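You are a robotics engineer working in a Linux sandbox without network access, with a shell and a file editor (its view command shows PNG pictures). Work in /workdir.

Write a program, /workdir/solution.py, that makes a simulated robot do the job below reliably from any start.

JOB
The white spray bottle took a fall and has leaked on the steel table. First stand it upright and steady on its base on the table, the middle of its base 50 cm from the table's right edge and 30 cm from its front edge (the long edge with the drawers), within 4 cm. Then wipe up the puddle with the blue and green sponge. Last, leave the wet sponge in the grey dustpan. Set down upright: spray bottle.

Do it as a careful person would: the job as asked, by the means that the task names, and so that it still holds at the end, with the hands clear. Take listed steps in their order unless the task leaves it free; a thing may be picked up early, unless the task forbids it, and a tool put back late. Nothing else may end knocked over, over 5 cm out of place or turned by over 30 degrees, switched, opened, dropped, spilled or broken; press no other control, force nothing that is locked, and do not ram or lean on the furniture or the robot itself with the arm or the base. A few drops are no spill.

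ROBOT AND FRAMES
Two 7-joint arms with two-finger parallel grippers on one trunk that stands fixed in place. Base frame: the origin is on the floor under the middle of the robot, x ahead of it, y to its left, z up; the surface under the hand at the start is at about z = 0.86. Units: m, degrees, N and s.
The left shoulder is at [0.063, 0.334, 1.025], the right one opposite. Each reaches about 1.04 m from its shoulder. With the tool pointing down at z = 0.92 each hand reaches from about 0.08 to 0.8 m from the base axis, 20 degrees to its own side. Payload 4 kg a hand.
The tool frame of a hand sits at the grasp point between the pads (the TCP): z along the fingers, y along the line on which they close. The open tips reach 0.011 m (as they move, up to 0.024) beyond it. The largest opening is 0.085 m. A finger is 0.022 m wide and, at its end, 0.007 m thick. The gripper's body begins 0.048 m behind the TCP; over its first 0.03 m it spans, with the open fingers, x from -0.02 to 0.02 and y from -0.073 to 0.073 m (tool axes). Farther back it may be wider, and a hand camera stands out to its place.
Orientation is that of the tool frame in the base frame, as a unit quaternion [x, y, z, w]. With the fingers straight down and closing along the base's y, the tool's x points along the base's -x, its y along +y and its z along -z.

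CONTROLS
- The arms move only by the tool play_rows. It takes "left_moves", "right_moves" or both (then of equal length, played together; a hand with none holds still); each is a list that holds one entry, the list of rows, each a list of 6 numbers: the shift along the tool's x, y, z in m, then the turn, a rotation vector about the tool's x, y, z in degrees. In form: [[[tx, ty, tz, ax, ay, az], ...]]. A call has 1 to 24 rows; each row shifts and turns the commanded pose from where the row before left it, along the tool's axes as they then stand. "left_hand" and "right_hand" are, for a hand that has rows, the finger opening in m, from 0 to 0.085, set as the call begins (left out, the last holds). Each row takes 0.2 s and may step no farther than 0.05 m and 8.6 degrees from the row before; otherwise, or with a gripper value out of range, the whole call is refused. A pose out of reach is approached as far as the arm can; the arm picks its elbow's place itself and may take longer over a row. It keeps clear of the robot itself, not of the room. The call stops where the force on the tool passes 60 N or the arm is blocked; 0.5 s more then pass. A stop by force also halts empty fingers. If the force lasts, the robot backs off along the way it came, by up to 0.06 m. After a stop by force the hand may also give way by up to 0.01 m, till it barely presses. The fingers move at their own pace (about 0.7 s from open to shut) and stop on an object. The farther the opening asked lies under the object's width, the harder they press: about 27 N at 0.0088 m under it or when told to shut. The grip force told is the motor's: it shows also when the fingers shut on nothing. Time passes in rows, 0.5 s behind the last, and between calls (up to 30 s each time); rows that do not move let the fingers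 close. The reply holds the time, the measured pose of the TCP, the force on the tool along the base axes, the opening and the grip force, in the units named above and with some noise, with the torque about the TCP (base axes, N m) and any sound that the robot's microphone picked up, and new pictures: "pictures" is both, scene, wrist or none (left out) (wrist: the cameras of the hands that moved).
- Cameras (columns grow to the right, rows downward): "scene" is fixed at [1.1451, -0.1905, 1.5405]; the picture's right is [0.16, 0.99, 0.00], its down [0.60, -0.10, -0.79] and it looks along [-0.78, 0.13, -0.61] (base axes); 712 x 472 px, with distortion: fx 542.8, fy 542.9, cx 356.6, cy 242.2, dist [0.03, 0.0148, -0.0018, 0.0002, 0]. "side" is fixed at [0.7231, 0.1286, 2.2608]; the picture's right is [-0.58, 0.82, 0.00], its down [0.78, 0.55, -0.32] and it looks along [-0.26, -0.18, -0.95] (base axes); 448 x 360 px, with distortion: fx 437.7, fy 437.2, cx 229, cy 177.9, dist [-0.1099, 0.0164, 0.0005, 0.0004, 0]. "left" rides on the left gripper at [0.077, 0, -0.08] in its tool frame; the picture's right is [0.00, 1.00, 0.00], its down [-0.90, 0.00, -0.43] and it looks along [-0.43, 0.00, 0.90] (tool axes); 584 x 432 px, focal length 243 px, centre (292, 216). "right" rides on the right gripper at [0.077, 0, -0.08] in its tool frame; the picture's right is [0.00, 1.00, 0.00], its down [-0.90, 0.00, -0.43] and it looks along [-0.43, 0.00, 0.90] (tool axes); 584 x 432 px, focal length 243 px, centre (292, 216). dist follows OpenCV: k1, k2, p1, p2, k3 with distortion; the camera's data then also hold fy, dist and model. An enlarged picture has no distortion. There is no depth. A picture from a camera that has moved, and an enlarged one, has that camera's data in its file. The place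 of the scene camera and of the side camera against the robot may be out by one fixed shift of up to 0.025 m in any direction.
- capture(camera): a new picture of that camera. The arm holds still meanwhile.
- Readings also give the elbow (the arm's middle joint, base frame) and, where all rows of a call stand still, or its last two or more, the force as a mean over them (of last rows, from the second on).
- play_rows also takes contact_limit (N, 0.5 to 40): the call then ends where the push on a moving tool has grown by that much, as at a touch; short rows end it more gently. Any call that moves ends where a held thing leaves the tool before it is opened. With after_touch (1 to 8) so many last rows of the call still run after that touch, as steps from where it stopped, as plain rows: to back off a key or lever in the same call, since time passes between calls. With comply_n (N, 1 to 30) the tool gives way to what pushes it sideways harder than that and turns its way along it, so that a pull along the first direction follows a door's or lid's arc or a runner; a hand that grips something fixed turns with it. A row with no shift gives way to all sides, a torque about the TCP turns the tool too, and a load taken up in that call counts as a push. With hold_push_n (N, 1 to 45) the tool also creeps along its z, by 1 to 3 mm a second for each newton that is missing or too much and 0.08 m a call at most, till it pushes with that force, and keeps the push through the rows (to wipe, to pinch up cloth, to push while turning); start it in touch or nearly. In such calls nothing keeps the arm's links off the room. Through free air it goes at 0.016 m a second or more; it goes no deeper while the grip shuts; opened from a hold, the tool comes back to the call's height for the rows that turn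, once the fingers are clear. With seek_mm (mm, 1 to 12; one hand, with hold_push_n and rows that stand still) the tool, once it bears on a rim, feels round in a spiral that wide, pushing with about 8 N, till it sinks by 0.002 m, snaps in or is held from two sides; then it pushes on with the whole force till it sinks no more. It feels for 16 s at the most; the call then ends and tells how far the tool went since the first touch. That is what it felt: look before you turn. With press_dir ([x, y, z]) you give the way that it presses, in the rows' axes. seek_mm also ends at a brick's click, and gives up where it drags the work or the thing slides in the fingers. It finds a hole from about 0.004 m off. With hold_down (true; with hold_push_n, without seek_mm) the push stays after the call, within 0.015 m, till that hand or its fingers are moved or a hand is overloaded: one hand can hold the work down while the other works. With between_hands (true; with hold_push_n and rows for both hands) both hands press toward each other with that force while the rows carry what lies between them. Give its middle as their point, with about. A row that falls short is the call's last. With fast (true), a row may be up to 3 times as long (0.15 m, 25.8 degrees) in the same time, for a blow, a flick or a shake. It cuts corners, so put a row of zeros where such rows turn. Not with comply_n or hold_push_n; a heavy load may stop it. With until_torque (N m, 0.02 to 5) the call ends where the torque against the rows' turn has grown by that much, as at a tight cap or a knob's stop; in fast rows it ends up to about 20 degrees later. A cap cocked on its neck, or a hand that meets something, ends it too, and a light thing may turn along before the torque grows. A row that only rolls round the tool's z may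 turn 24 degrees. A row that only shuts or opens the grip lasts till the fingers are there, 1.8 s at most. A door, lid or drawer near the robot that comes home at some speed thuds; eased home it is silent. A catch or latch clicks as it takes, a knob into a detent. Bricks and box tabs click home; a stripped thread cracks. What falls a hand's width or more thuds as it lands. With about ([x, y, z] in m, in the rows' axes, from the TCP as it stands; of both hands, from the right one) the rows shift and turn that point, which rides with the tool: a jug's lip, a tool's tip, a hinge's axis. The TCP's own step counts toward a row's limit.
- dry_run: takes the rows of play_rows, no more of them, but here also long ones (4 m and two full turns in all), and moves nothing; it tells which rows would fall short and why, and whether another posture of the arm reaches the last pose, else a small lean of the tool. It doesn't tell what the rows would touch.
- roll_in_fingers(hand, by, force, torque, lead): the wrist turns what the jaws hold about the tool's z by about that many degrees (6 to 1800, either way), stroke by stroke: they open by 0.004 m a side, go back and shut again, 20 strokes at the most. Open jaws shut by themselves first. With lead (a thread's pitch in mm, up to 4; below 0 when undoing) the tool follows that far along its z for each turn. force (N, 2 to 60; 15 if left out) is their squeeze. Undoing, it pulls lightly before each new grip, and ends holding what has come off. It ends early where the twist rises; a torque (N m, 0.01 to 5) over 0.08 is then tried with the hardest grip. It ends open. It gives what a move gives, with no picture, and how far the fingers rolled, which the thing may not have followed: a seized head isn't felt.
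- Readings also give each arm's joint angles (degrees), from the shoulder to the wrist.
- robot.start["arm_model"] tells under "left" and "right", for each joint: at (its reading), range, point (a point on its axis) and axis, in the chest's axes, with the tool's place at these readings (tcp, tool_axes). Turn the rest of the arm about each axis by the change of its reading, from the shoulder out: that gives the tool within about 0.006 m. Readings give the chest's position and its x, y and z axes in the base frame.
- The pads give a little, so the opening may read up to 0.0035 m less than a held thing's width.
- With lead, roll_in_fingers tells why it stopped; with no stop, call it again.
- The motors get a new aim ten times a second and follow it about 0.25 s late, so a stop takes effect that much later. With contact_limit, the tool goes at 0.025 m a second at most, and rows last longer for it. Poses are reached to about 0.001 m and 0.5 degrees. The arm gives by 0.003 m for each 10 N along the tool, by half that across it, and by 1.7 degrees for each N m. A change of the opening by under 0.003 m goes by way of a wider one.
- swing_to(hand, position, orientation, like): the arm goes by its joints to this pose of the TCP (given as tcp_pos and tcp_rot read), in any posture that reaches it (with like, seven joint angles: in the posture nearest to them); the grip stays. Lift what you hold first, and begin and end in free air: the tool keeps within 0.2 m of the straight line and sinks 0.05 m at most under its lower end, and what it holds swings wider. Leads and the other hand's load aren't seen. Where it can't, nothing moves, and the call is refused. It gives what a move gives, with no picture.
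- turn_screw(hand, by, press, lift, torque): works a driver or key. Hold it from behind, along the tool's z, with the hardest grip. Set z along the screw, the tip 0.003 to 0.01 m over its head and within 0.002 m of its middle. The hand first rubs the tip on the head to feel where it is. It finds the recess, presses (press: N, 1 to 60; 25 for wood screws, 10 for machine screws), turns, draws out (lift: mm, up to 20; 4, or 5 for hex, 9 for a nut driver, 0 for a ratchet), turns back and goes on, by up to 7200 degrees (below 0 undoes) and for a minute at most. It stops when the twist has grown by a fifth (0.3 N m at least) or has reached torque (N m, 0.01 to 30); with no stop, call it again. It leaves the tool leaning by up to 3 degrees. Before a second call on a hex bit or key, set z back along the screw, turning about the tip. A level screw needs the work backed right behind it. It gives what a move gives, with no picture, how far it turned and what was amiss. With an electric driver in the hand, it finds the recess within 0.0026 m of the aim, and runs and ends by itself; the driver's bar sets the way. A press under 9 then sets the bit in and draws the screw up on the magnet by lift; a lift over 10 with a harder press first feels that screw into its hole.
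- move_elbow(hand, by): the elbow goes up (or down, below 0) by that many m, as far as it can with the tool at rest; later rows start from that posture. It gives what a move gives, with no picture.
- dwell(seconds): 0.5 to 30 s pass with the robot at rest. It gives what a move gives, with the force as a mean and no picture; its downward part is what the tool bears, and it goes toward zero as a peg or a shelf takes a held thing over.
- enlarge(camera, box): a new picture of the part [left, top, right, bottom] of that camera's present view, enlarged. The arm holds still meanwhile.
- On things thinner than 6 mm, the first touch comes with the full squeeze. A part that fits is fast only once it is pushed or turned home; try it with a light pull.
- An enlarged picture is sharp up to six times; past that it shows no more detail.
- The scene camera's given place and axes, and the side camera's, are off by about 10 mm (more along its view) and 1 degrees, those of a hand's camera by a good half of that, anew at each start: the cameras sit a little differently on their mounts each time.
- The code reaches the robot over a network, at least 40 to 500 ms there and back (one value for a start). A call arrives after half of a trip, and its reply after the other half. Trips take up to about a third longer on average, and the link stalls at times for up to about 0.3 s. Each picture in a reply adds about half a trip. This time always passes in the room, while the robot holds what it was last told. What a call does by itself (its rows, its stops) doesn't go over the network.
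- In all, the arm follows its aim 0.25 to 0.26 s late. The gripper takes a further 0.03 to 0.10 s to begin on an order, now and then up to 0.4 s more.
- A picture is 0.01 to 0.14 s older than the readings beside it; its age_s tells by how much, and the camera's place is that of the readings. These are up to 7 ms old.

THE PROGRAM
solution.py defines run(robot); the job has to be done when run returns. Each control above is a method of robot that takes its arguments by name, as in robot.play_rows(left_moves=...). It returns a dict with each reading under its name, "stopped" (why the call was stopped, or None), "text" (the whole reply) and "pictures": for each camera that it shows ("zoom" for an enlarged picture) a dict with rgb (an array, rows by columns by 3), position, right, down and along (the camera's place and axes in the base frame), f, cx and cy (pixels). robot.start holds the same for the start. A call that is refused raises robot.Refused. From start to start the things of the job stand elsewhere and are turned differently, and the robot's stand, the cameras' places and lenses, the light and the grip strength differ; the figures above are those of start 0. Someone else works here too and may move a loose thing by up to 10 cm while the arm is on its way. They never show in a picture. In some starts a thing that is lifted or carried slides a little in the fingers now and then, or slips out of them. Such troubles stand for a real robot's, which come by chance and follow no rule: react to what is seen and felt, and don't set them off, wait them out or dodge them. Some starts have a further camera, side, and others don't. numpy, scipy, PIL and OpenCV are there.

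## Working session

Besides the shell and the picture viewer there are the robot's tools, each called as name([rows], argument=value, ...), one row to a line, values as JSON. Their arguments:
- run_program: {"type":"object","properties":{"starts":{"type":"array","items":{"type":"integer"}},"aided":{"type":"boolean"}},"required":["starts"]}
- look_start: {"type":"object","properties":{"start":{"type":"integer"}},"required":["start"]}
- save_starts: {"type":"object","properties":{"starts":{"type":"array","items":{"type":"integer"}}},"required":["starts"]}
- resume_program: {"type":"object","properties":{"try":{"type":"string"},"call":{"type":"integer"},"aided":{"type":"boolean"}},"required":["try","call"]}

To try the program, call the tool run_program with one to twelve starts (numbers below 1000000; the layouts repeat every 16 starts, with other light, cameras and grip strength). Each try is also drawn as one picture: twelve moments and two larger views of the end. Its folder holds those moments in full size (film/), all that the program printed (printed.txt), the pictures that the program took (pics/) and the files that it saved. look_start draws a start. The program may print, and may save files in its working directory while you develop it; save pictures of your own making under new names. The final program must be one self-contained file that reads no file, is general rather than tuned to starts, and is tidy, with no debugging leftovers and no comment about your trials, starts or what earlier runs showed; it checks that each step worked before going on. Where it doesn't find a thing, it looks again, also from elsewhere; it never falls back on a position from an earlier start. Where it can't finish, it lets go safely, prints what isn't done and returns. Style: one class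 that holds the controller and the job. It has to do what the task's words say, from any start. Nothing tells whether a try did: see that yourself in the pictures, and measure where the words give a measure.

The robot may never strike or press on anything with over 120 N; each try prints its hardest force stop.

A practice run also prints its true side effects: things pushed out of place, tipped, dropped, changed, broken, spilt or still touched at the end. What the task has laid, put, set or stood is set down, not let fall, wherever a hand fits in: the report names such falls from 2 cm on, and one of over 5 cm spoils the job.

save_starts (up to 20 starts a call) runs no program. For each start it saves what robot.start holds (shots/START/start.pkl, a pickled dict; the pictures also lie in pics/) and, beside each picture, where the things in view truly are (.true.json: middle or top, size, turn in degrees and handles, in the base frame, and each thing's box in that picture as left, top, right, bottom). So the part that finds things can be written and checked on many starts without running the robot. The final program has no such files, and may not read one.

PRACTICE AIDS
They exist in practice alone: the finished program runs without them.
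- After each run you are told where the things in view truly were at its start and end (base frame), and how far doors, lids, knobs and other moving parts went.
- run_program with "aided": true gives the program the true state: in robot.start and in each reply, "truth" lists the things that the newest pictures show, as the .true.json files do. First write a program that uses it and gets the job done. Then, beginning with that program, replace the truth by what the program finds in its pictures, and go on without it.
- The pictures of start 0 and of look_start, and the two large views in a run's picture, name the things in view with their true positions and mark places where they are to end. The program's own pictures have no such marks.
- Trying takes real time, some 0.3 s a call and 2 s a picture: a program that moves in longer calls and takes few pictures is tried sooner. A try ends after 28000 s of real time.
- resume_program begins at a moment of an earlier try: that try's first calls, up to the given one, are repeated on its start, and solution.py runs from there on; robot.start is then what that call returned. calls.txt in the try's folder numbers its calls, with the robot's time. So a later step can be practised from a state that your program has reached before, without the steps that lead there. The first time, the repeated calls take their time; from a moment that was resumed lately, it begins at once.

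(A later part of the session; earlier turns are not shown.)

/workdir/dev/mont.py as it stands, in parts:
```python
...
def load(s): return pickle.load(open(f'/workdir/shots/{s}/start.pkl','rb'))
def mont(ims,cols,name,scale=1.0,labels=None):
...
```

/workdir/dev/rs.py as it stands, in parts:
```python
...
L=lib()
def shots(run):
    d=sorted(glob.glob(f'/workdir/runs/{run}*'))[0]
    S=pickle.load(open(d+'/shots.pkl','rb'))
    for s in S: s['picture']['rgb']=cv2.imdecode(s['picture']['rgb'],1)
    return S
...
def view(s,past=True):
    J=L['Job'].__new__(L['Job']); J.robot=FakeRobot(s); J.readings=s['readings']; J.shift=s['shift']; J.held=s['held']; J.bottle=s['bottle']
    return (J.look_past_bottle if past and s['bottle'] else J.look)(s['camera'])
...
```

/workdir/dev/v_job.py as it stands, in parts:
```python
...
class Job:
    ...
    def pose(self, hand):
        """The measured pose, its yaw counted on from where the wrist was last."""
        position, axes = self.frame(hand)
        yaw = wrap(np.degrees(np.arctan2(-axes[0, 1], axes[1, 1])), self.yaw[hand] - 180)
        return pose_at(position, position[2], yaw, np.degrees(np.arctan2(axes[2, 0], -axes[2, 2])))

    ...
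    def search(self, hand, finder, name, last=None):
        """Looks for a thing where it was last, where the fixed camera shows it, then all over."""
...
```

View /workdir/viz/rs.png

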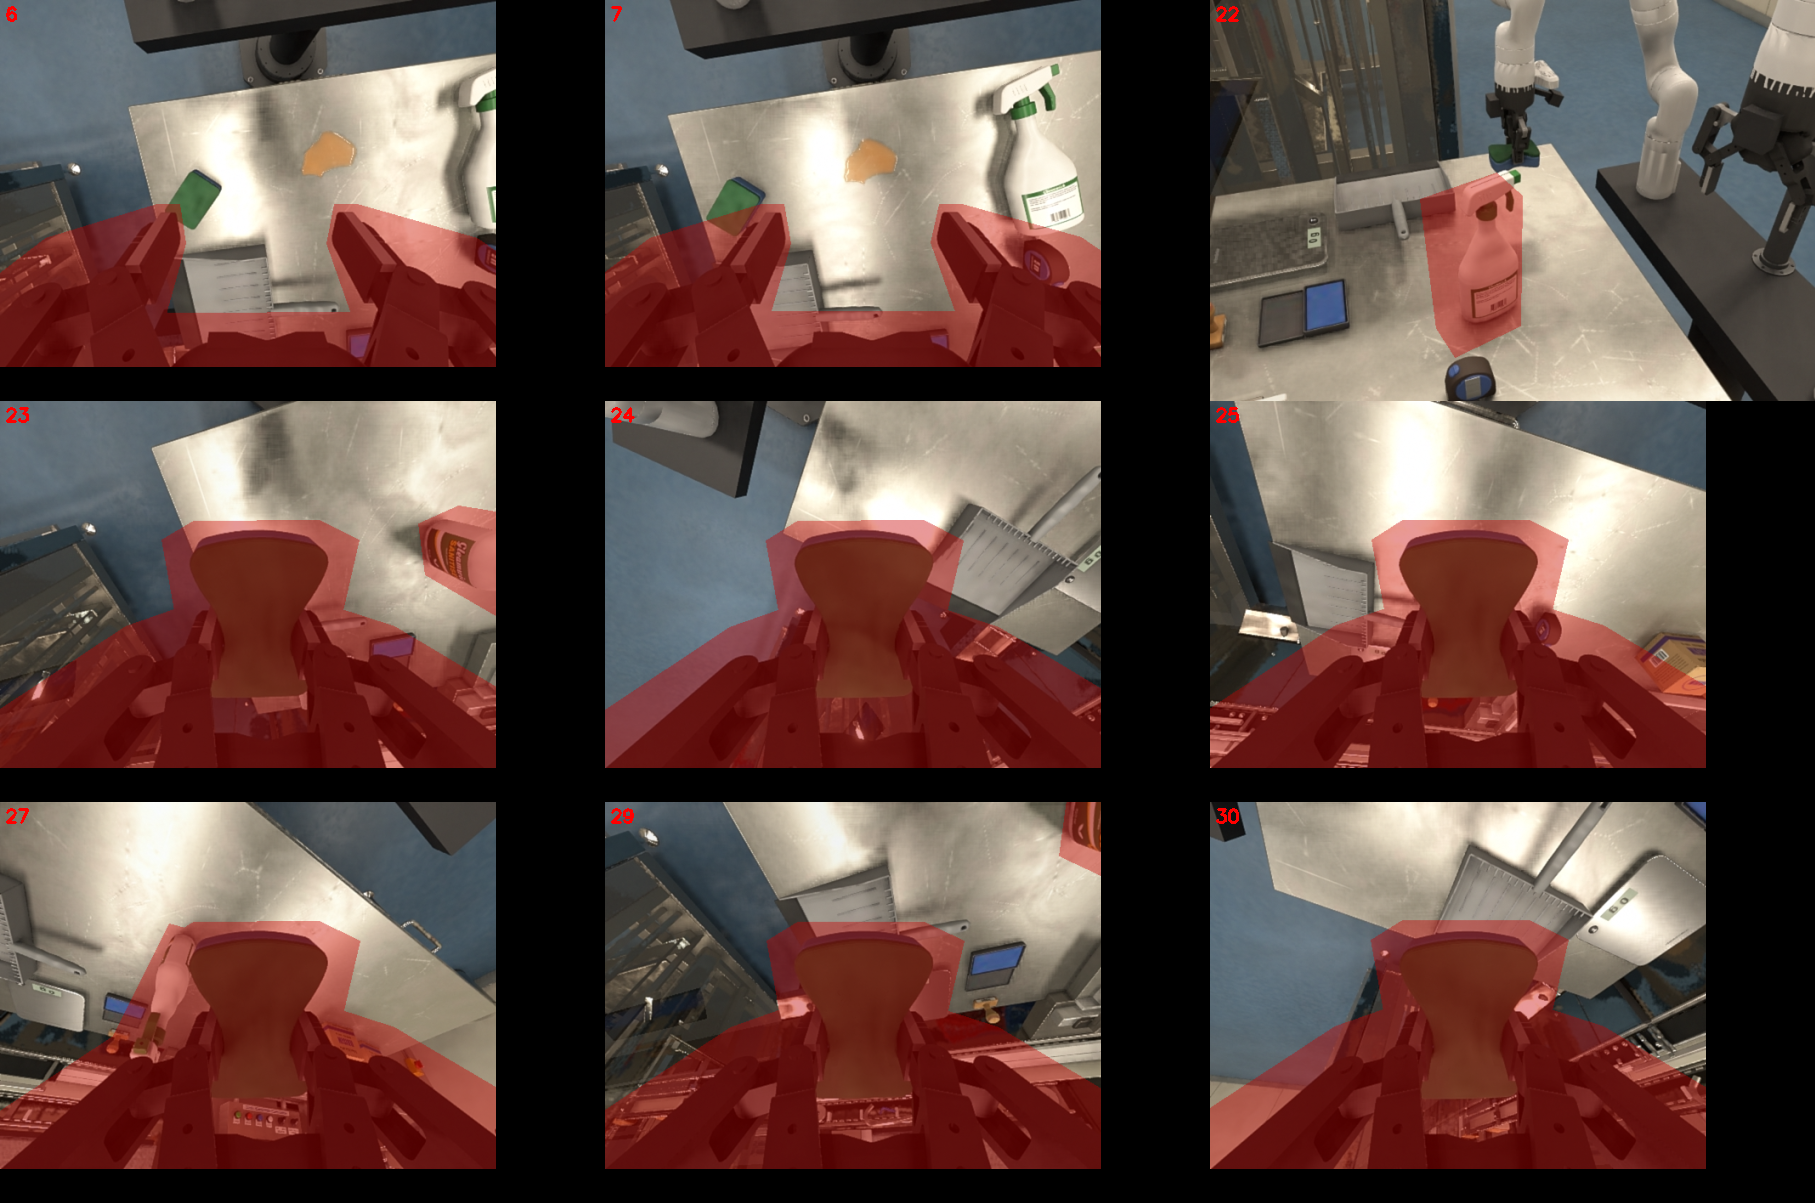

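```bash
cd /workdir; cat > dev/t_pan2.py <<'EOF'
import sys; sys.path.insert(0,'/workdir/dev')
from rs import *
np.set_printoptions(precision=2,suppress=True,linewidth=200)
run=sys.argv[1]; pose=[float(a) for a in sys.argv[2].split(',')]
S=shots(run)
def marks(views,cues,pose):
    values=[];fr=[]
    for pairs,kind,weight in cues:
        steps,seen=L['pair_steps'](views,'light',pairs,pose)
        value={"lighter": np.clip(steps / 0.45, -1, 1),"edge": np.minimum(abs(steps) / 0.3, 1),"even": -np.minimum(abs(steps) / 0.3, 1)}[kind]
        values.append(weight*(value*seen).sum()/max(seen.sum(),0.5*seen.size)); fr.append(seen.mean())
    return np.array(values),np.array(fr)
wide,narrow=L['pan_cues'](0.008),L['pan_cues'](0.004)
for i,s in enumerate(S):
    if s['camera']=='left': continue
    v=view(s,True)
    p,_=L['climb'](lambda p:marks([v],wide,p)[0].sum(),pose,(0.012,0.012,3),2)
    p,t=L['climb'](lambda p:marks([v],narrow,p)[0].sum(),p,(0.004,0.004,1),2)
    m,fr=marks([v],narrow,p)
    seeds=L['pan_seeds'](v)
    near=[k for k,sd in enumerate(seeds) if np.hypot(sd[0]-pose[0],sd[1]-pose[1])<0.05 and abs(L['wrap'](sd[2]-pose[2],-180))<20]
    print(i,s['camera'],np.round(p,3),round(t,2),m,fr,near)
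EOF
python3 dev/t_pan2.py 016_start110 0.73,-0.324,-90; echo; python3 dev/t_pan2.py 016_start111 0.63,-0.325,-90; echo;  python3 dev/t_pan2.py 016_start104 0.64,-0.335,-94; grep -n -E "find_pan|find_sponge|shot|> search|SHORT|sponge_is" runs/016_start105/log.txt | cut -c1-200 | tail -30
```

```text
3 right [  0.72  -0.32 -90.5 ] 1.64 [ 1.    0.12  0.27  0.18  0.21 -0.07 -0.05] [0.54 0.12 0.5  1.   0.92 0.25 0.75] [2, 5]
4 right [  0.72  -0.32 -89.5 ] 1.76 [ 1.    0.34  0.23  0.19  0.23 -0.16 -0.07] [1.   0.96 0.92 1.   1.   1.   1.  ] [0, 1]
5 right [  0.72  -0.32 -89.  ] 1.63 [ 1.    0.34  0.14  0.18  0.19 -0.13 -0.09] [1.   1.   1.   0.96 1.   1.   1.  ] [0, 1, 2]
6 right [  0.73  -0.33 -89.5 ] 1.39 [ 1.    0.11  0.    0.22  0.28 -0.11 -0.09] [0.58 0.17 0.   0.5  0.46 0.29 0.58] [7]
7 right [  0.73  -0.33 -91.  ] 0.32 [0.   0.   0.   0.25 0.07 0.   0.  ] [0.   0.   0.   0.42 0.12 0.   0.  ] []
17 right [  0.73  -0.33 -90.5 ] 1.76 [ 1.    0.35  0.25  0.18  0.23 -0.16 -0.09] [1.   1.   1.   0.42 0.92 1.   1.  ] [0, 1, 5]
18 right [  0.72  -0.32 -89.  ] 1.67 [ 0.91  0.44  0.28  0.19  0.07 -0.19 -0.03] [0.5  0.58 0.5  0.38 0.29 0.62 0.04] []
19 right [  0.74  -0.32 -88.5 ] 0.61 [ 0.42  0.01  0.18  0.    0.01 -0.01  0.  ] [0.21 0.04 0.5  0.   0.12 0.08 0.  ] []
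20 right [  0.75  -0.34 -96.  ] 0.88 [ 0.5   0.21  0.27  0.    0.01 -0.05 -0.06] [0.25 0.42 0.5  0.   0.21 0.29 0.08] [0, 2, 5, 7, 8]
21 right [  0.72  -0.33 -91.  ] 0.44 [0.   0.12 0.31 0.   0.   0.   0.  ] [0.   0.12 0.5  0.   0.   0.   0.  ] []
22 scene [  0.7   -0.34 -89.  ] 0.4 [-0.04  0.5  -0.01  0.02  0.14 -0.09 -0.12] [1.   1.   1.   0.71 0.83 1.   1.  ] []
23 right [  0.73  -0.32 -90.  ] 0.0 [0. 0. 0. 0. 0. 0. 0.] [0. 0. 0. 0. 0. 0. 0.] []
24 right [  0.73  -0.33 -89.5 ] 1.49 [ 1.    0.    0.27  0.26  0.22 -0.15 -0.09] [0.58 0.   0.33 1.   0.67 0.29 0.62] [0, 1, 2, 6]
25 right [  0.73  -0.33 -90.  ] 1.49 [ 1.    0.12  0.26  0.25  0.08 -0.1  -0.11] [1.   1.   1.   0.42 0.62 1.   1.  ] [0, 2, 4]
26 right [  0.73  -0.32 -90.  ] 0.0 [0. 0. 0. 0. 0. 0. 0.] [0. 0. 0. 0. 0. 0. 0.] []
27 right [  0.73  -0.33 -86.5 ] 0.26 [0.   0.   0.   0.2  0.06 0.   0.  ] [0.   0.   0.   0.79 0.17 0.   0.  ] []
28 right [  0.72  -0.33 -91.  ] 0.97 [ 0.74  0.29  0.16  0.01  0.23 -0.19 -0.27] [0.42 0.46 0.5  0.08 0.5  0.42 0.38] []
29 right [  0.73  -0.33 -90.  ] 1.26 [ 0.42  0.2   0.29  0.15  0.27 -0.03 -0.04] [0.21 0.21 0.5  0.29 0.5  0.21 0.25] [4, 6, 8]
30 right [  0.73  -0.32 -90.  ] 0.49 [0.   0.   0.   0.26 0.23 0.   0.  ] [0.   0.   0.   1.   0.54 0.   0.  ] []
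31 right [  0.73  -0.33 -89.5 ] 1.51 [ 1.    0.07  0.32  0.2   0.14 -0.11 -0.1 ] [1.   1.   1.   0.33 0.83 1.   1.  ] [0, 2, 7]
32 right [  0.73  -0.32 -90.  ] 0.0 [0. 0. 0. 0. 0. 0. 0.] [0. 0. 0. 0. 0. 0. 0.] []
33 right [  0.74  -0.32 -89.  ] 0.44 [0.   0.   0.   0.27 0.16 0.   0.  ] [0.   0.   0.   0.92 0.38 0.   0.  ] []
34 right [  0.73  -0.33 -87.5 ] 1.4 [ 1.    0.26  0.22  0.    0.15 -0.04 -0.18] [0.5  0.54 0.5  0.   0.42 0.54 0.33] [1, 2, 3, 9]

3 right [  0.64  -0.32 -88.5 ] 1.09 [ 0.62  0.01  0.24  0.17  0.16 -0.   -0.1 ] [0.33 0.08 0.92 1.   1.   0.08 0.46] []
4 right [  0.64  -0.32 -89.5 ] 1.84 [ 1.    0.39  0.3   0.22  0.2  -0.21 -0.06] [1.   0.58 0.75 1.   1.   0.71 1.  ] [0]
5 right [  0.65  -0.33 -90.5 ] 1.65 [ 1.    0.23  0.32  0.19  0.1  -0.12 -0.06] [1. 1. 1. 1. 1. 1. 1.] [0, 3]
6 right [  0.63  -0.33 -89.  ] 1.74 [ 1.    0.12  0.31  0.22  0.19 -0.03 -0.07] [0.58 0.12 1.   1.   1.   0.25 1.  ] [5]
7 right [  0.63  -0.33 -90.  ] 1.07 [ 0.42  0.03  0.33  0.24  0.14 -0.04 -0.04] [0.21 0.25 0.5  1.   0.79 0.21 0.12] []
17 right [  0.63  -0.33 -89.  ] 1.87 [ 1.    0.32  0.31  0.23  0.2  -0.15 -0.05] [1.   1.   1.   0.88 0.96 1.   1.  ] [0]
18 right [  0.64  -0.33 -90.5 ] 0.5 [ 0.08  0.02  0.19  0.19  0.01 -0.01  0.  ] [0.04 0.12 0.5  0.67 0.12 0.04 0.  ] []
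19 right [  0.65  -0.33 -91.  ] 0.25 [0.   0.07 0.13 0.02 0.03 0.   0.  ] [0.   0.12 0.42 0.08 0.08 0.   0.  ] []
20 right [  0.64  -0.33 -90.  ] 1.25 [ 1.    0.34  0.21  0.    0.03 -0.13 -0.19] [0.62 0.79 0.5  0.   0.42 0.67 0.46] [0, 1, 2, 7]
21 right [  0.64  -0.33 -90.  ] 0.87 [ 0.25  0.33  0.18  0.12  0.01 -0.03  0.  ] [0.12 0.33 0.5  0.33 0.12 0.21 0.  ] []
22 scene [  0.62  -0.31 -88.5 ] 1.72 [ 1.    0.26  0.31  0.26  0.13 -0.1  -0.14] [0.58 0.54 0.5  0.58 0.5  0.54 0.58] [9]
23 right [  0.61  -0.31 -90.  ] 0.15 [0.   0.   0.   0.   0.14 0.   0.  ] [0.   0.   0.   0.04 0.29 0.   0.  ] []
24 right [  0.63  -0.33 -89.  ] 1.04 [ 0.25  0.    0.32  0.26  0.25 -0.   -0.04] [0.12 0.   0.5  1.   0.83 0.04 0.17] []
25 right [  0.63  -0.33 -89.  ] 1.61 [ 1.    0.15  0.29  0.25  0.13 -0.11 -0.09] [1. 1. 1. 1. 1. 1. 1.] [0, 2]
26 right [  0.63  -0.33 -89.5 ] 1.46 [ 1.    0.26  0.32  0.22  0.2  -0.15 -0.37] [1. 1. 1. 1. 1. 1. 1.] [0]
27 right [  0.63  -0.33 -89.5 ] 1.48 [ 1.    0.26  0.31  0.21  0.24 -0.15 -0.38] [1. 1. 1. 1. 1. 1. 1.] [0, 2]

3 right [  0.64  -0.33 -93.  ] 0.92 [ 0.42  0.04  0.28  0.13  0.16 -0.03 -0.07] [0.21 0.17 0.58 1.   1.   0.17 0.38] []
4 right [  0.63  -0.33 -92.5 ] 1.54 [ 1.    0.28  0.07  0.24  0.22 -0.21 -0.06] [1.   0.46 0.75 1.   1.   0.58 1.  ] [0, 1, 2]
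5 right [  0.64  -0.33 -93.  ] 1.4 [ 1.    0.16  0.07  0.2   0.19 -0.15 -0.07] [1. 1. 1. 1. 1. 1. 1.] [0, 1]
6 right [  0.66  -0.34 -95.5 ] 1.22 [ 0.89  0.    0.25  0.21  0.04 -0.1  -0.08] [0.5  0.   0.5  1.   0.92 0.12 0.88] []
7 right [  0.63  -0.33 -92.  ] 0.86 [ 0.08  0.    0.32  0.25  0.2  -0.    0.  ] [0.04 0.08 0.5  1.   0.46 0.04 0.  ] []
21 right [  0.63  -0.34 -94.5 ] 1.64 [ 1.    0.29  0.12  0.26  0.23 -0.17 -0.1 ] [1.   1.   1.   0.88 0.96 1.   1.  ] [0, 1]
22 right [  0.64  -0.33 -91.5 ] 1.11 [ 1.    0.15  0.17  0.    0.09 -0.08 -0.22] [0.54 0.38 0.5  0.   0.38 0.42 0.62] [3, 7, 9]
23 right [   0.63   -0.28 -100.5 ] 0.24 [-0.02  0.09  0.27  0.    0.02 -0.11 -0.01] [0.33 0.25 0.5  0.   0.21 0.25 0.29] []
24 right [  0.64  -0.33 -93.  ] 1.21 [ 1.    0.22  0.2   0.    0.08 -0.09 -0.2 ] [0.62 0.58 0.25 0.   0.46 0.58 0.46] [1, 3, 9]
25 right [  0.64  -0.34 -93.  ] 0.81 [ 0.33  0.27  0.25  0.07  0.01 -0.03 -0.08] [0.17 0.33 0.5  0.17 0.17 0.21 0.04] [5, 8]
26 scene [  0.64  -0.33 -95.5 ] 2.08 [ 1.    0.43  0.32  0.28  0.29 -0.13 -0.1 ] [1. 1. 1. 1. 1. 1. 1.] [0, 1, 3]
27 right [  0.64  -0.34 -95.5 ] 1.88 [ 0.98  0.4   0.36  0.28  0.1  -0.18 -0.07] [0.83 0.79 0.5  0.79 0.25 0.79 0.83] [0, 1, 5]
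28 right [  0.63  -0.34 -95.5 ] 1.29 [ 1.    0.25  0.13  0.27  0.22 -0.17 -0.4 ] [1. 1. 1. 1. 1. 1. 1.] [3]
29 right [  0.64  -0.33 -94.  ] 1.22 [ 1.    0.13  0.3   0.26  0.21 -0.09 -0.6 ] [1. 1. 1. 1. 1. 1. 1.] [6]
30 scene [  0.64  -0.32 -95.5 ] 1.63 [ 1.    0.42  0.32  0.28  0.28 -0.11 -0.55] [1. 1. 1. 1. 1. 1. 1.] [3]
31 right [  0.63  -0.34 -93.5 ] 1.29 [ 1.    0.27  0.11  0.26  0.23 -0.14 -0.44] [1. 1. 1. 1. 1. 1. 1.] [1]
32 right [  0.64  -0.33 -94.  ] 1.31 [ 1.    0.28  0.27  0.27  0.19 -0.1  -0.59] [1. 1. 1. 1. 1. 1. 1.] [1, 2]
33 right [  0.63  -0.34 -94.  ] 1.38 [ 1.    0.3   0.19  0.27  0.23 -0.17 -0.43] [1. 1. 1. 1. 1. 1. 1.] [1]
34 right [  0.63  -0.34 -94.  ] 1.37 [ 1.    0.3   0.18  0.26  0.23 -0.17 -0.43] [1. 1. 1. 1. 1. 1. 1.] [1]
121:  = find_sponge <flat [ 0.389 -0.188] 130.9 sc 11476.67 {2: 0.97, 3: 0.77, 6: -0.22}> 0.02s
145:    shot 20 right
147:    shot 21 right
151:> search
153:    shot 22 right
154:  = find_pan < [ 0.67  -0.186] 269.0 sc 2.07 [ 1.     0.5    0.4    0.256  0.241 -0.158 -0.169]> 0.34s
165:> sponge_is_in_pan
166:> search
168:    shot 23 right
169:  = find_pan < [ 0.671 -0.403] 89.5 sc 1.85 [ 1.     0.5    0.357  0.274  0.073 -0.138 -0.216]> 0.30s
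171:    shot 24 right
172:  = find_sponge <flat [ 0.675 -0.189] -5.3 sc 1492.52 {2: 0.84, 3: 0.88, 6: -0.01}> 0.02s
173:  = sponge_is_in_pan False 
175:    shot 25 right
176:  = find_sponge <flat [ 0.675 -0.189] -5.0 sc 1492.16 {2: 0.83, 3: 0.89, 6: -0.01}> 0.02s
179:    shot 26 right
180:  = find_sponge <flat [ 0.672 -0.188] -4.7 sc 6681.40 {2: 0.96, 3: 0.53, 6: -0.29}> 0.03s
182:    shot 27 right
183:  = find_sponge <flat [ 0.672 -0.186] -5.9 sc 10914.41 {2: 0.94, 3: 0.81, 6: -0.43}> 0.02s
187:> search
189:    shot 28 right
190:  = find_pan < [ 0.665 -0.186] 271.0 sc 2.17 [ 1.     0.5    0.4    0.238  0.273 -0.077 -0.164]> 0.31s
201:> sponge_is_in_pan
202:> search
204:    shot 29 right
205:  = find_pan < [ 0.669 -0.188] 270.5 sc 1.88 [ 1.     0.5    0.36   0.238  0.245 -0.126 -0.332]> 0.30s
207:    shot 30 right
208:  = find_sponge <flat [ 0.665 -0.188] -6.2 sc 1520.51 {2: 0.83, 3: 0.95, 6: -0.02}> 0.02s
209:  = sponge_is_in_pan True 
215:    shot 31 left
```

```bash
cd /workdir; ls runs/016_start110 runs/016_start110/film | head -40; ls runs | wc -l; cat dev/mont.py; cat > dev/t_warm.py <<'EOF'
import sys; sys.path.insert(0,'/workdir/dev')
from rs import *
from mont import mont
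ims=[];lab=[]
for r,i in (('016_start110',17),('016_start105',17),('016_start104',21),('016_start101',17),('016_start106',17),('016_start108',17)):
    s=shots(r)[i]; v=view(s,True)
    w=np.clip(128+v['warmth']*1200,0,255).astype(np.uint8)
    ims+= [s['picture']['rgb'],np.dstack([w]*3)]; lab+=[r,r]
mont(ims,4,'viz/w.png',0.8,lab)
EOF
python3 dev/t_warm.py
```

```text
runs/016_start110:
calls.txt
film
film.png
log.txt
pics
printed.txt
shots.pkl
solution.py

runs/016_start110/film:
00_0s.png
01_22s.png
02_34s.png
03_54s.png
04_74s.png
05_86s.png
06_110s.png
07_125s.png
08_154s.png
09_177s.png
10_201s.png
11_234s.png
68
import pickle,cv2,numpy as np,sys
def load(s): return pickle.load(open(f'/workdir/shots/{s}/start.pkl','rb'))
def mont(ims,cols,name,scale=1.0,labels=None):
    ims=[cv2.resize(i,None,fx=scale,fy=scale,interpolation=cv2.INTER_AREA if scale<1 else cv2.INTER_CUBIC) if scale!=1 else i.copy() for i in ims]
    ims=[np.dstack([i]*3) if i.ndim==2 else i for i in ims]
    h=max(i.shape[0] for i in ims);w=max(i.shape[1] for i in ims)
    rows=(len(ims)+cols-1)//cols
    M=np.zeros((rows*h,cols*w,3),np.uint8)
    for k,i in enumerate(ims):
        i=np.ascontiguousarray(i)
        if labels: cv2.putText(i,str(labels[k]),(5,20),0,0.6,(255,0,0),2)
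        M[k//cols*h:k//cols*h+i.shape[0],k%cols*w:k%cols*w+i.shape[1]]=i
    cv2.imwrite(name,M[...,::-1])
if __name__=='__main__':
    for g in range(3):
        S=list(range(g*6,g*6+6))
        mont([load(s)['pictures']['scene']['rgb'] for s in S],2,f'viz/scene{g}.png',1,S)
```

View /workdir/viz/w.png

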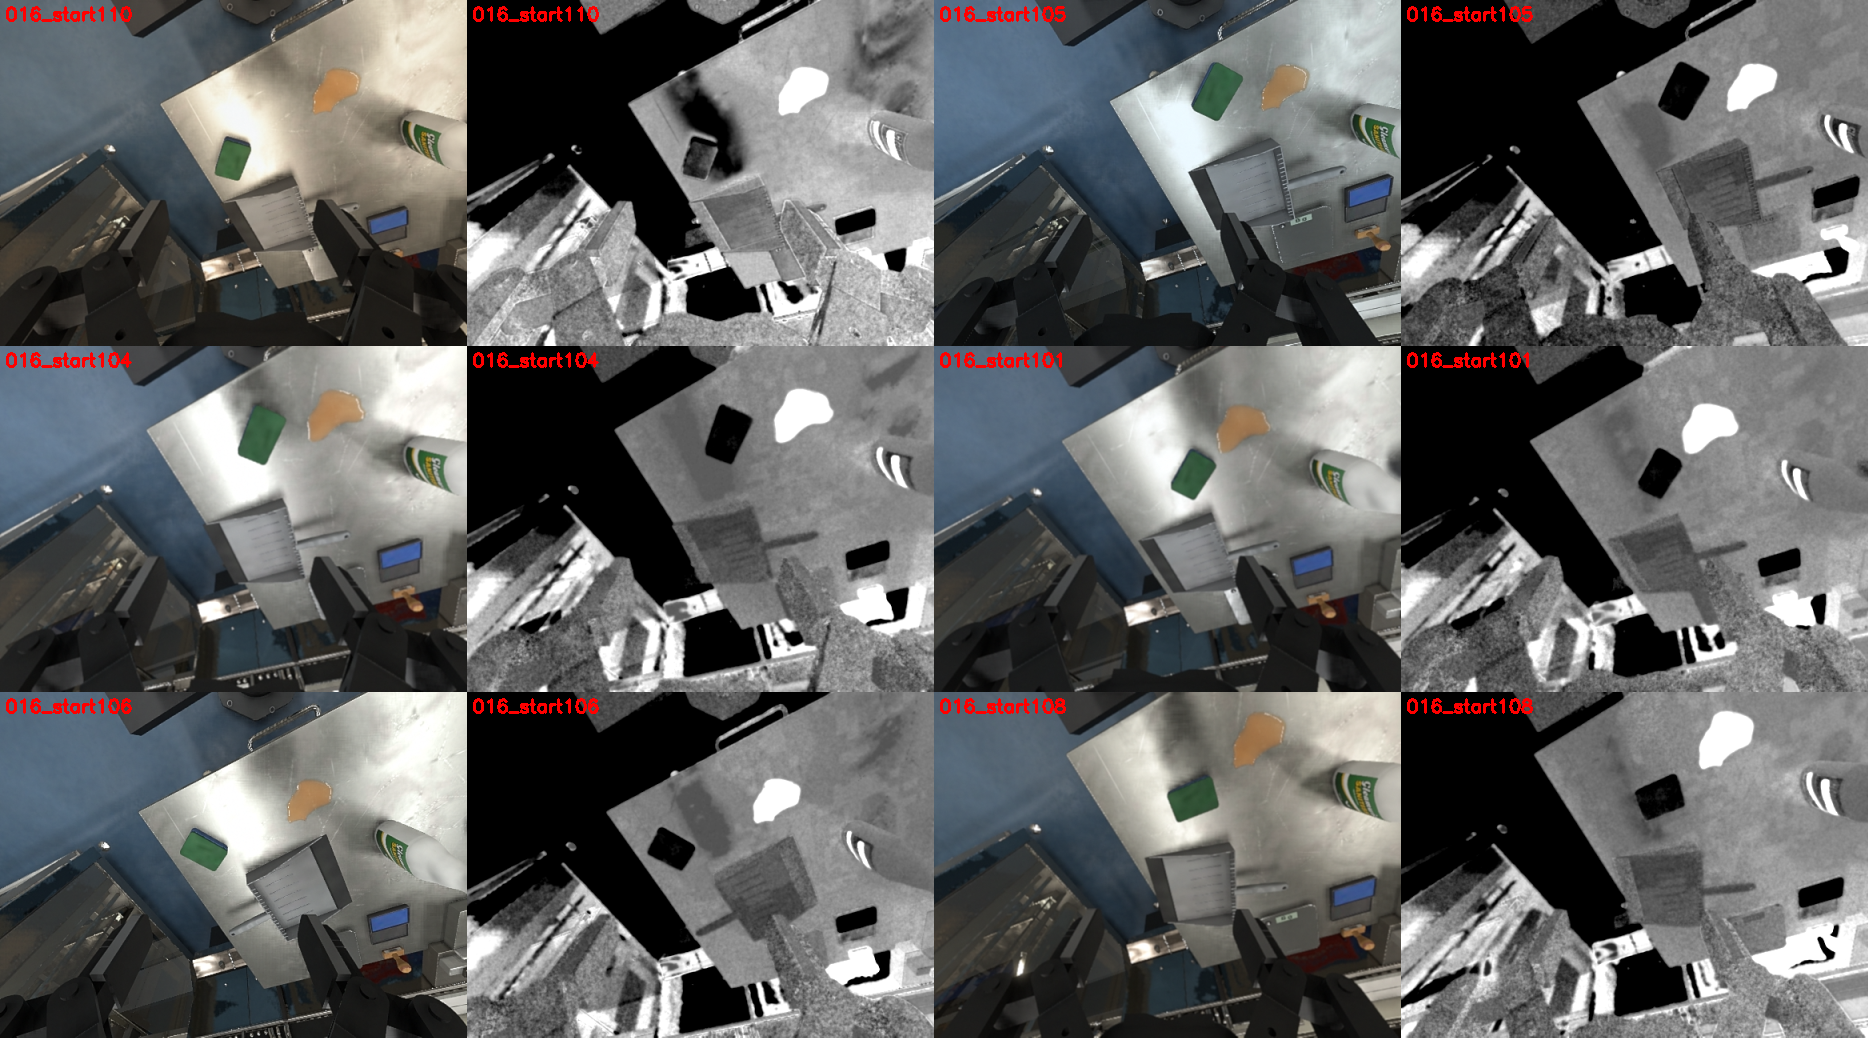

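```bash
cd /workdir; cat > dev/pandata.py <<'EOF'
import sys; sys.path.insert(0,'/workdir/dev')
from rs import *
import json,re
def layout_pans():
    P={}
    for d in glob.glob('/workdir/shots/*'):
        n=int(d.split('/')[-1])
        for f in glob.glob(d+'/**/*.true.json',recursive=True):
            j=json.load(open(f))
            for t in (j if isinstance(j,list) else j.get('things',j)):
                if isinstance(t,dict) and t.get('name')=='dustpan' and 'top' in t:
                    P.setdefault(n%16,set()).add((*t['top'][:2],t['yaw']))
    return P
if __name__=='__main__':
    for k,v in sorted(layout_pans().items()): print(k,v)
    print(len(glob.glob('/workdir/runs/*/shots.pkl')))
EOF
python3 dev/pandata.py; ls shots/0 shots/0/pics; ls runs
```

```text
0 {(0.563, -0.335, 88.0)}
1 {(0.62, -0.23, -90.0)}
2 {(0.621, -0.326, -94.0)}
3 {(0.581, -0.233, 83.0)}
4 {(0.68, -0.264, -90.0)}
5 {(0.68, -0.346, -90.0)}
6 {(0.65, -0.28, -90.0)}
7 {(0.68, -0.293, -90.0)}
8 {(0.64, -0.335, -94.0)}
9 {(0.669, -0.18, -90.0)}
10 {(0.672, -0.252, 96.0)}
11 {(0.711, -0.28, -90.0)}
12 {(0.628, -0.316, -103.0)}
13 {(0.73, -0.359, -90.0)}
14 {(0.73, -0.324, -90.0)}
15 {(0.63, -0.325, -90.0)}
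65
shots/0:
pics
start.pkl

shots/0/pics:
000_left.json
000_left.png
000_left.true.json
000_right.json
000_right.png
000_right.true.json
000_scene.json
000_scene.png
000_scene.true.json
000_side.json
000_side.png
000_side.true.json
002_start0
003_start0
004_start0
007_start0
008_start1
008_start2
008_start3
008_start4
008_start5
008_start6
009_start3
009_start5
009_start6
009_start7
009_start8
009_start9
010_start10
010_start11
010_start12
010_start13
010_start14
010_start15
010_start16
010_start8
011_start10
011_start16
011_start3
011_start8
012_start10
012_start16
012_start3
012_start8
013_start17
013_start18
013_start19
013_start20
013_start21
013_start22
013_start23
013_start24
013_start25
013_start26
013_start27
013_start28
014_start21
014_start23
014_start25
014_start29
014_start30
014_start33
015_start25
015_start29
015_start30
015_start31
015_start32
015_start41
016_start100
016_start101
016_start102
016_start103
016_start104
016_start105
016_start106
016_start107
016_start108
016_start109
016_start110
016_start111
```

```bash
cd /workdir; cat > dev/pandata.py <<'EOF'
"""all right-hand and scene shots of the runs, with the true pan pose"""
import sys; sys.path.insert(0,'/workdir/dev')
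from rs import *
import json,re
PANS={0:(0.563,-0.335,88),1:(0.62,-0.23,-90),2:(0.621,-0.326,-94),3:(0.581,-0.233,83),4:(0.68,-0.264,-90),5:(0.68,-0.346,-90),6:(0.65,-0.28,-90),7:(0.68,-0.293,-90),8:(0.64,-0.335,-94),9:(0.669,-0.18,-90),10:(0.672,-0.252,96),11:(0.711,-0.28,-90),12:(0.628,-0.316,-103),13:(0.73,-0.359,-90),14:(0.73,-0.324,-90),15:(0.63,-0.325,-90)}
def items(prefixes,cams=('right','scene','left')):
    for d in sorted(sum((glob.glob(f'/workdir/runs/{a}*') for a in prefixes),[])):
        r=d.split('/')[-1]
        try: S=pickle.load(open(d+'/shots.pkl','rb'))
        except Exception: continue
        m=re.search(r'find_corner < ?\[([^\]]*)\] (\S+)',open(d+'/log.txt').read())
        if not m: continue
        J=L['Job'].__new__(L['Job']); J.corner={'place':np.array([*map(float,m[1].split()),0.86]),'yaw':float(m[2])}
        J.shoulder={'left':np.array([0.063,0.334,1.025]),'right':np.array([0.063,-0.334,1.025])}
        pan=PANS[int(r.split('start')[1])%16]
        for i,s in enumerate(S):
            if s['camera'] not in cams or 'calibrate' in s['stack']: continue
            s['picture']['rgb']=cv2.imdecode(s['picture']['rgb'],1)
            yield r,i,s,pan,J
EOF
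cat > dev/t_chroma.py <<'EOF'
from pandata import *
np.set_printoptions(precision=3,suppress=True,linewidth=200)
rows=[]
for r,i,s,pan,J in items(['013','016'],('right',)):
    if 'take_sponge' not in s['stack'][-4:] or 'grip_sponge' in s['stack']: continue
    v=view(s,True); rgb=cv2.GaussianBlur(s['picture']['rgb'].astype(np.float32),(0,0),1.0); lg=np.log(rgb+10)
    def at(pts):
        p=np.array(pts)@L['turn_z'](pan[2]).T+(pan[0],pan[1],0.86); px=L['project'](v,p[None]); ok=L['sample'](v['clear'],px)[0]>0.99
        c=L['sample'](lg,px)[0]; ok&=c.max(1)<np.log(250); c=c[ok]
        return np.median(np.c_[c[:,0]-c[:,1],c[:,2]-c[:,1],c.mean(1)],0) if len(c)>3 else np.full(3,np.nan)
    B=L['block']
    floor=at(B(np.linspace(-0.05,0.07,7),np.linspace(-0.08,0.08,7),[0.004]))
    lip=at(B([0.1,0.11,0.12],np.linspace(-0.1,0.1,9),[0.002]))
    steel=at(np.vstack([B(np.linspace(-0.2,-0.12,5),[-0.1,-0.08,-0.06,0.06,0.08,0.1],[0])]))
    print(r,i,'floor-steel',floor-steel,'lip-floor',lip-floor)
EOF
cd dev; python3 t_chroma.py
```

```text
013_start17 21 floor-steel [-0.019  0.041 -0.   ] lip-floor [ 0.009 -0.016 -0.829]
013_start18 17 floor-steel [-0.01   0.033  0.078] lip-floor [-0.004 -0.013 -0.797]
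013_start19 33 floor-steel [-0.001  0.038 -0.327] lip-floor [-0.004 -0.015 -0.718]
013_start20 17 floor-steel [-0.009  0.039  0.004] lip-floor [ 0.003 -0.014 -0.731]
013_start21 17 floor-steel [-0.007  0.039  0.079] lip-floor [-0.002 -0.013 -0.815]
013_start22 17 floor-steel [-0.009  0.044  0.016] lip-floor [-0.003 -0.014 -0.772]
013_start23 21 floor-steel [-0.015  0.041  0.081] lip-floor [-0.002 -0.013 -0.788]
013_start24 17 floor-steel [-0.013  0.036  0.062] lip-floor [-0.    -0.017 -0.811]
013_start25 28 floor-steel [-0.011  0.035 -0.14 ] lip-floor [ 0.009 -0.018 -0.791]
013_start26 17 floor-steel [ 0.001  0.037 -0.188] lip-floor [-0.005 -0.012 -0.736]
013_start27 17 floor-steel [-0.011  0.045  0.096] lip-floor [ 0.001 -0.012 -0.791]
013_start28 17 floor-steel [-0.019  0.037  0.086] lip-floor [-0.001 -0.014 -0.772]
016_start100 17 floor-steel [-0.007  0.042  0.075] lip-floor [-0.001 -0.01  -0.792]
016_start101 17 floor-steel [-0.007  0.038 -0.028] lip-floor [-0.001 -0.016 -0.785]
016_start102 29 floor-steel [-0.004  0.047  0.172] lip-floor [-0.003 -0.017 -0.813]
016_start102 37 floor-steel [-0.012  0.039 -0.046] lip-floor [ 0.004 -0.008 -0.66 ]
016_start102 43 floor-steel [-0.012  0.04  -0.05 ] lip-floor [ 0.008 -0.008 -0.667]
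016_start103 17 floor-steel [-0.004  0.045  0.06 ] lip-floor [ 0.001 -0.019 -0.762]
016_start104 21 floor-steel [-0.013  0.034  0.06 ] lip-floor [-0.001 -0.012 -0.847]
016_start105 17 floor-steel [-0.007  0.043  0.063] lip-floor [-0.002 -0.013 -0.825]
016_start105 25 floor-steel [-0.017  0.042 -0.029] lip-floor [ 0.009 -0.01  -0.702]
016_start106 17 floor-steel [-0.003  0.039 -0.121] lip-floor [-0.003 -0.009 -0.759]
016_start107 17 floor-steel [-0.009  0.051  0.136] lip-floor [-0.    -0.018 -0.81 ]
016_start108 17 floor-steel [-0.011  0.041  0.075] lip-floor [-0.002 -0.011 -0.783]
016_start109 17 floor-steel [-0.013  0.037 -0.018] lip-floor [-0.002 -0.02  -0.769]
016_start110 17 floor-steel [-0.015  0.05   0.07 ] lip-floor [ 0.003 -0.018 -0.809]
016_start111 17 floor-steel [-0.006  0.04   0.065] lip-floor [-0.001 -0.008 -0.828]
```

```bash
cd /workdir; cat > dev/t_handle.py <<'EOF'
from pandata import *
from mont import mont
np.set_printoptions(precision=3,suppress=True,linewidth=200)
V=[]
for r,i,s,pan,J in items(['013','016'],('right',)):
    if 'grip_sponge' in s['stack'] or 'survey' in s['stack']: continue
    v=view(s,True); v={k:v[k] for k in ('position','axes','f','centre','dist','warmth','clear','light')}
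    V.append((r,i,v,pan,s['picture']['rgb'] if len(V)<60 else None))
    if len(V)>140: break
def score(q):
    z0,z1,y=q; tot=[]
    for r,i,v,pan,_ in V:
        mid=np.linspace((-0.1,y,z0),(-0.19,y,z1),12)
        pts=mid[:,None]+np.array([0,-0.006,0.006,-0.016,0.016])[None,:,None]*np.array([0,1,0])
        px=L['project'](v,pts@L['turn_z'](pan[2]).T+(pan[0],pan[1],0.86)); ok=L['sample'](v['clear'],px).min(1)>0.99
        w=L['sample'](v['warmth'],px)
        if ok.sum()>8: tot.append(np.clip(w[ok,3:].mean()-w[ok,:3].mean(),-0.05,0.05))
    return np.mean(tot)
q,t=L['climb'](score,(0.04,0.055,0),(0.008,0.008,0.003),3); print(q,t)
ims=[]
for r,i,v,pan,rgb in V:
    if rgb is None: continue
    T=lambda p:L['project'](v,np.array(p)@L['turn_z'](pan[2]).T+(pan[0],pan[1],0.86))
    px=T(L['block']([-0.22,0.14],[-0.13,0.13],[0,0.06]))
    if L['sample'](v['clear'],T(L['block'](np.linspace(-0.2,0.1,5),np.linspace(-0.1,0.1,5),[0.02]))[None]).mean()<0.85: continue
    lo=np.maximum(px.min(0),0).astype(int); hi=px.max(0).astype(int); k=2.6
    im=cv2.resize(rgb[lo[1]:hi[1],lo[0]:hi[0]],None,fx=k,fy=k,interpolation=cv2.INTER_CUBIC)
    for pairs,_,_ in L['pan_cues'](0.004)[:5]:
        for p in T(pairs.mean(1)): cv2.circle(im,tuple(((p-lo+0.5)*k).astype(int)),1,(255,0,0),-1)
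    for p in T(np.linspace((-0.1,q[2],q[0]),(-0.19,q[2],q[1]),8)): cv2.circle(im,tuple(((p-lo+0.5)*k).astype(int)),1,(0,255,0),-1)
    ims.append(im[:520,:600])
mont(ims[:9],3,'/workdir/viz/h.png',1)
EOF
cd dev; python3 t_handle.py
```

```text
[0.046 0.051 0.   ] 0.03822591
```

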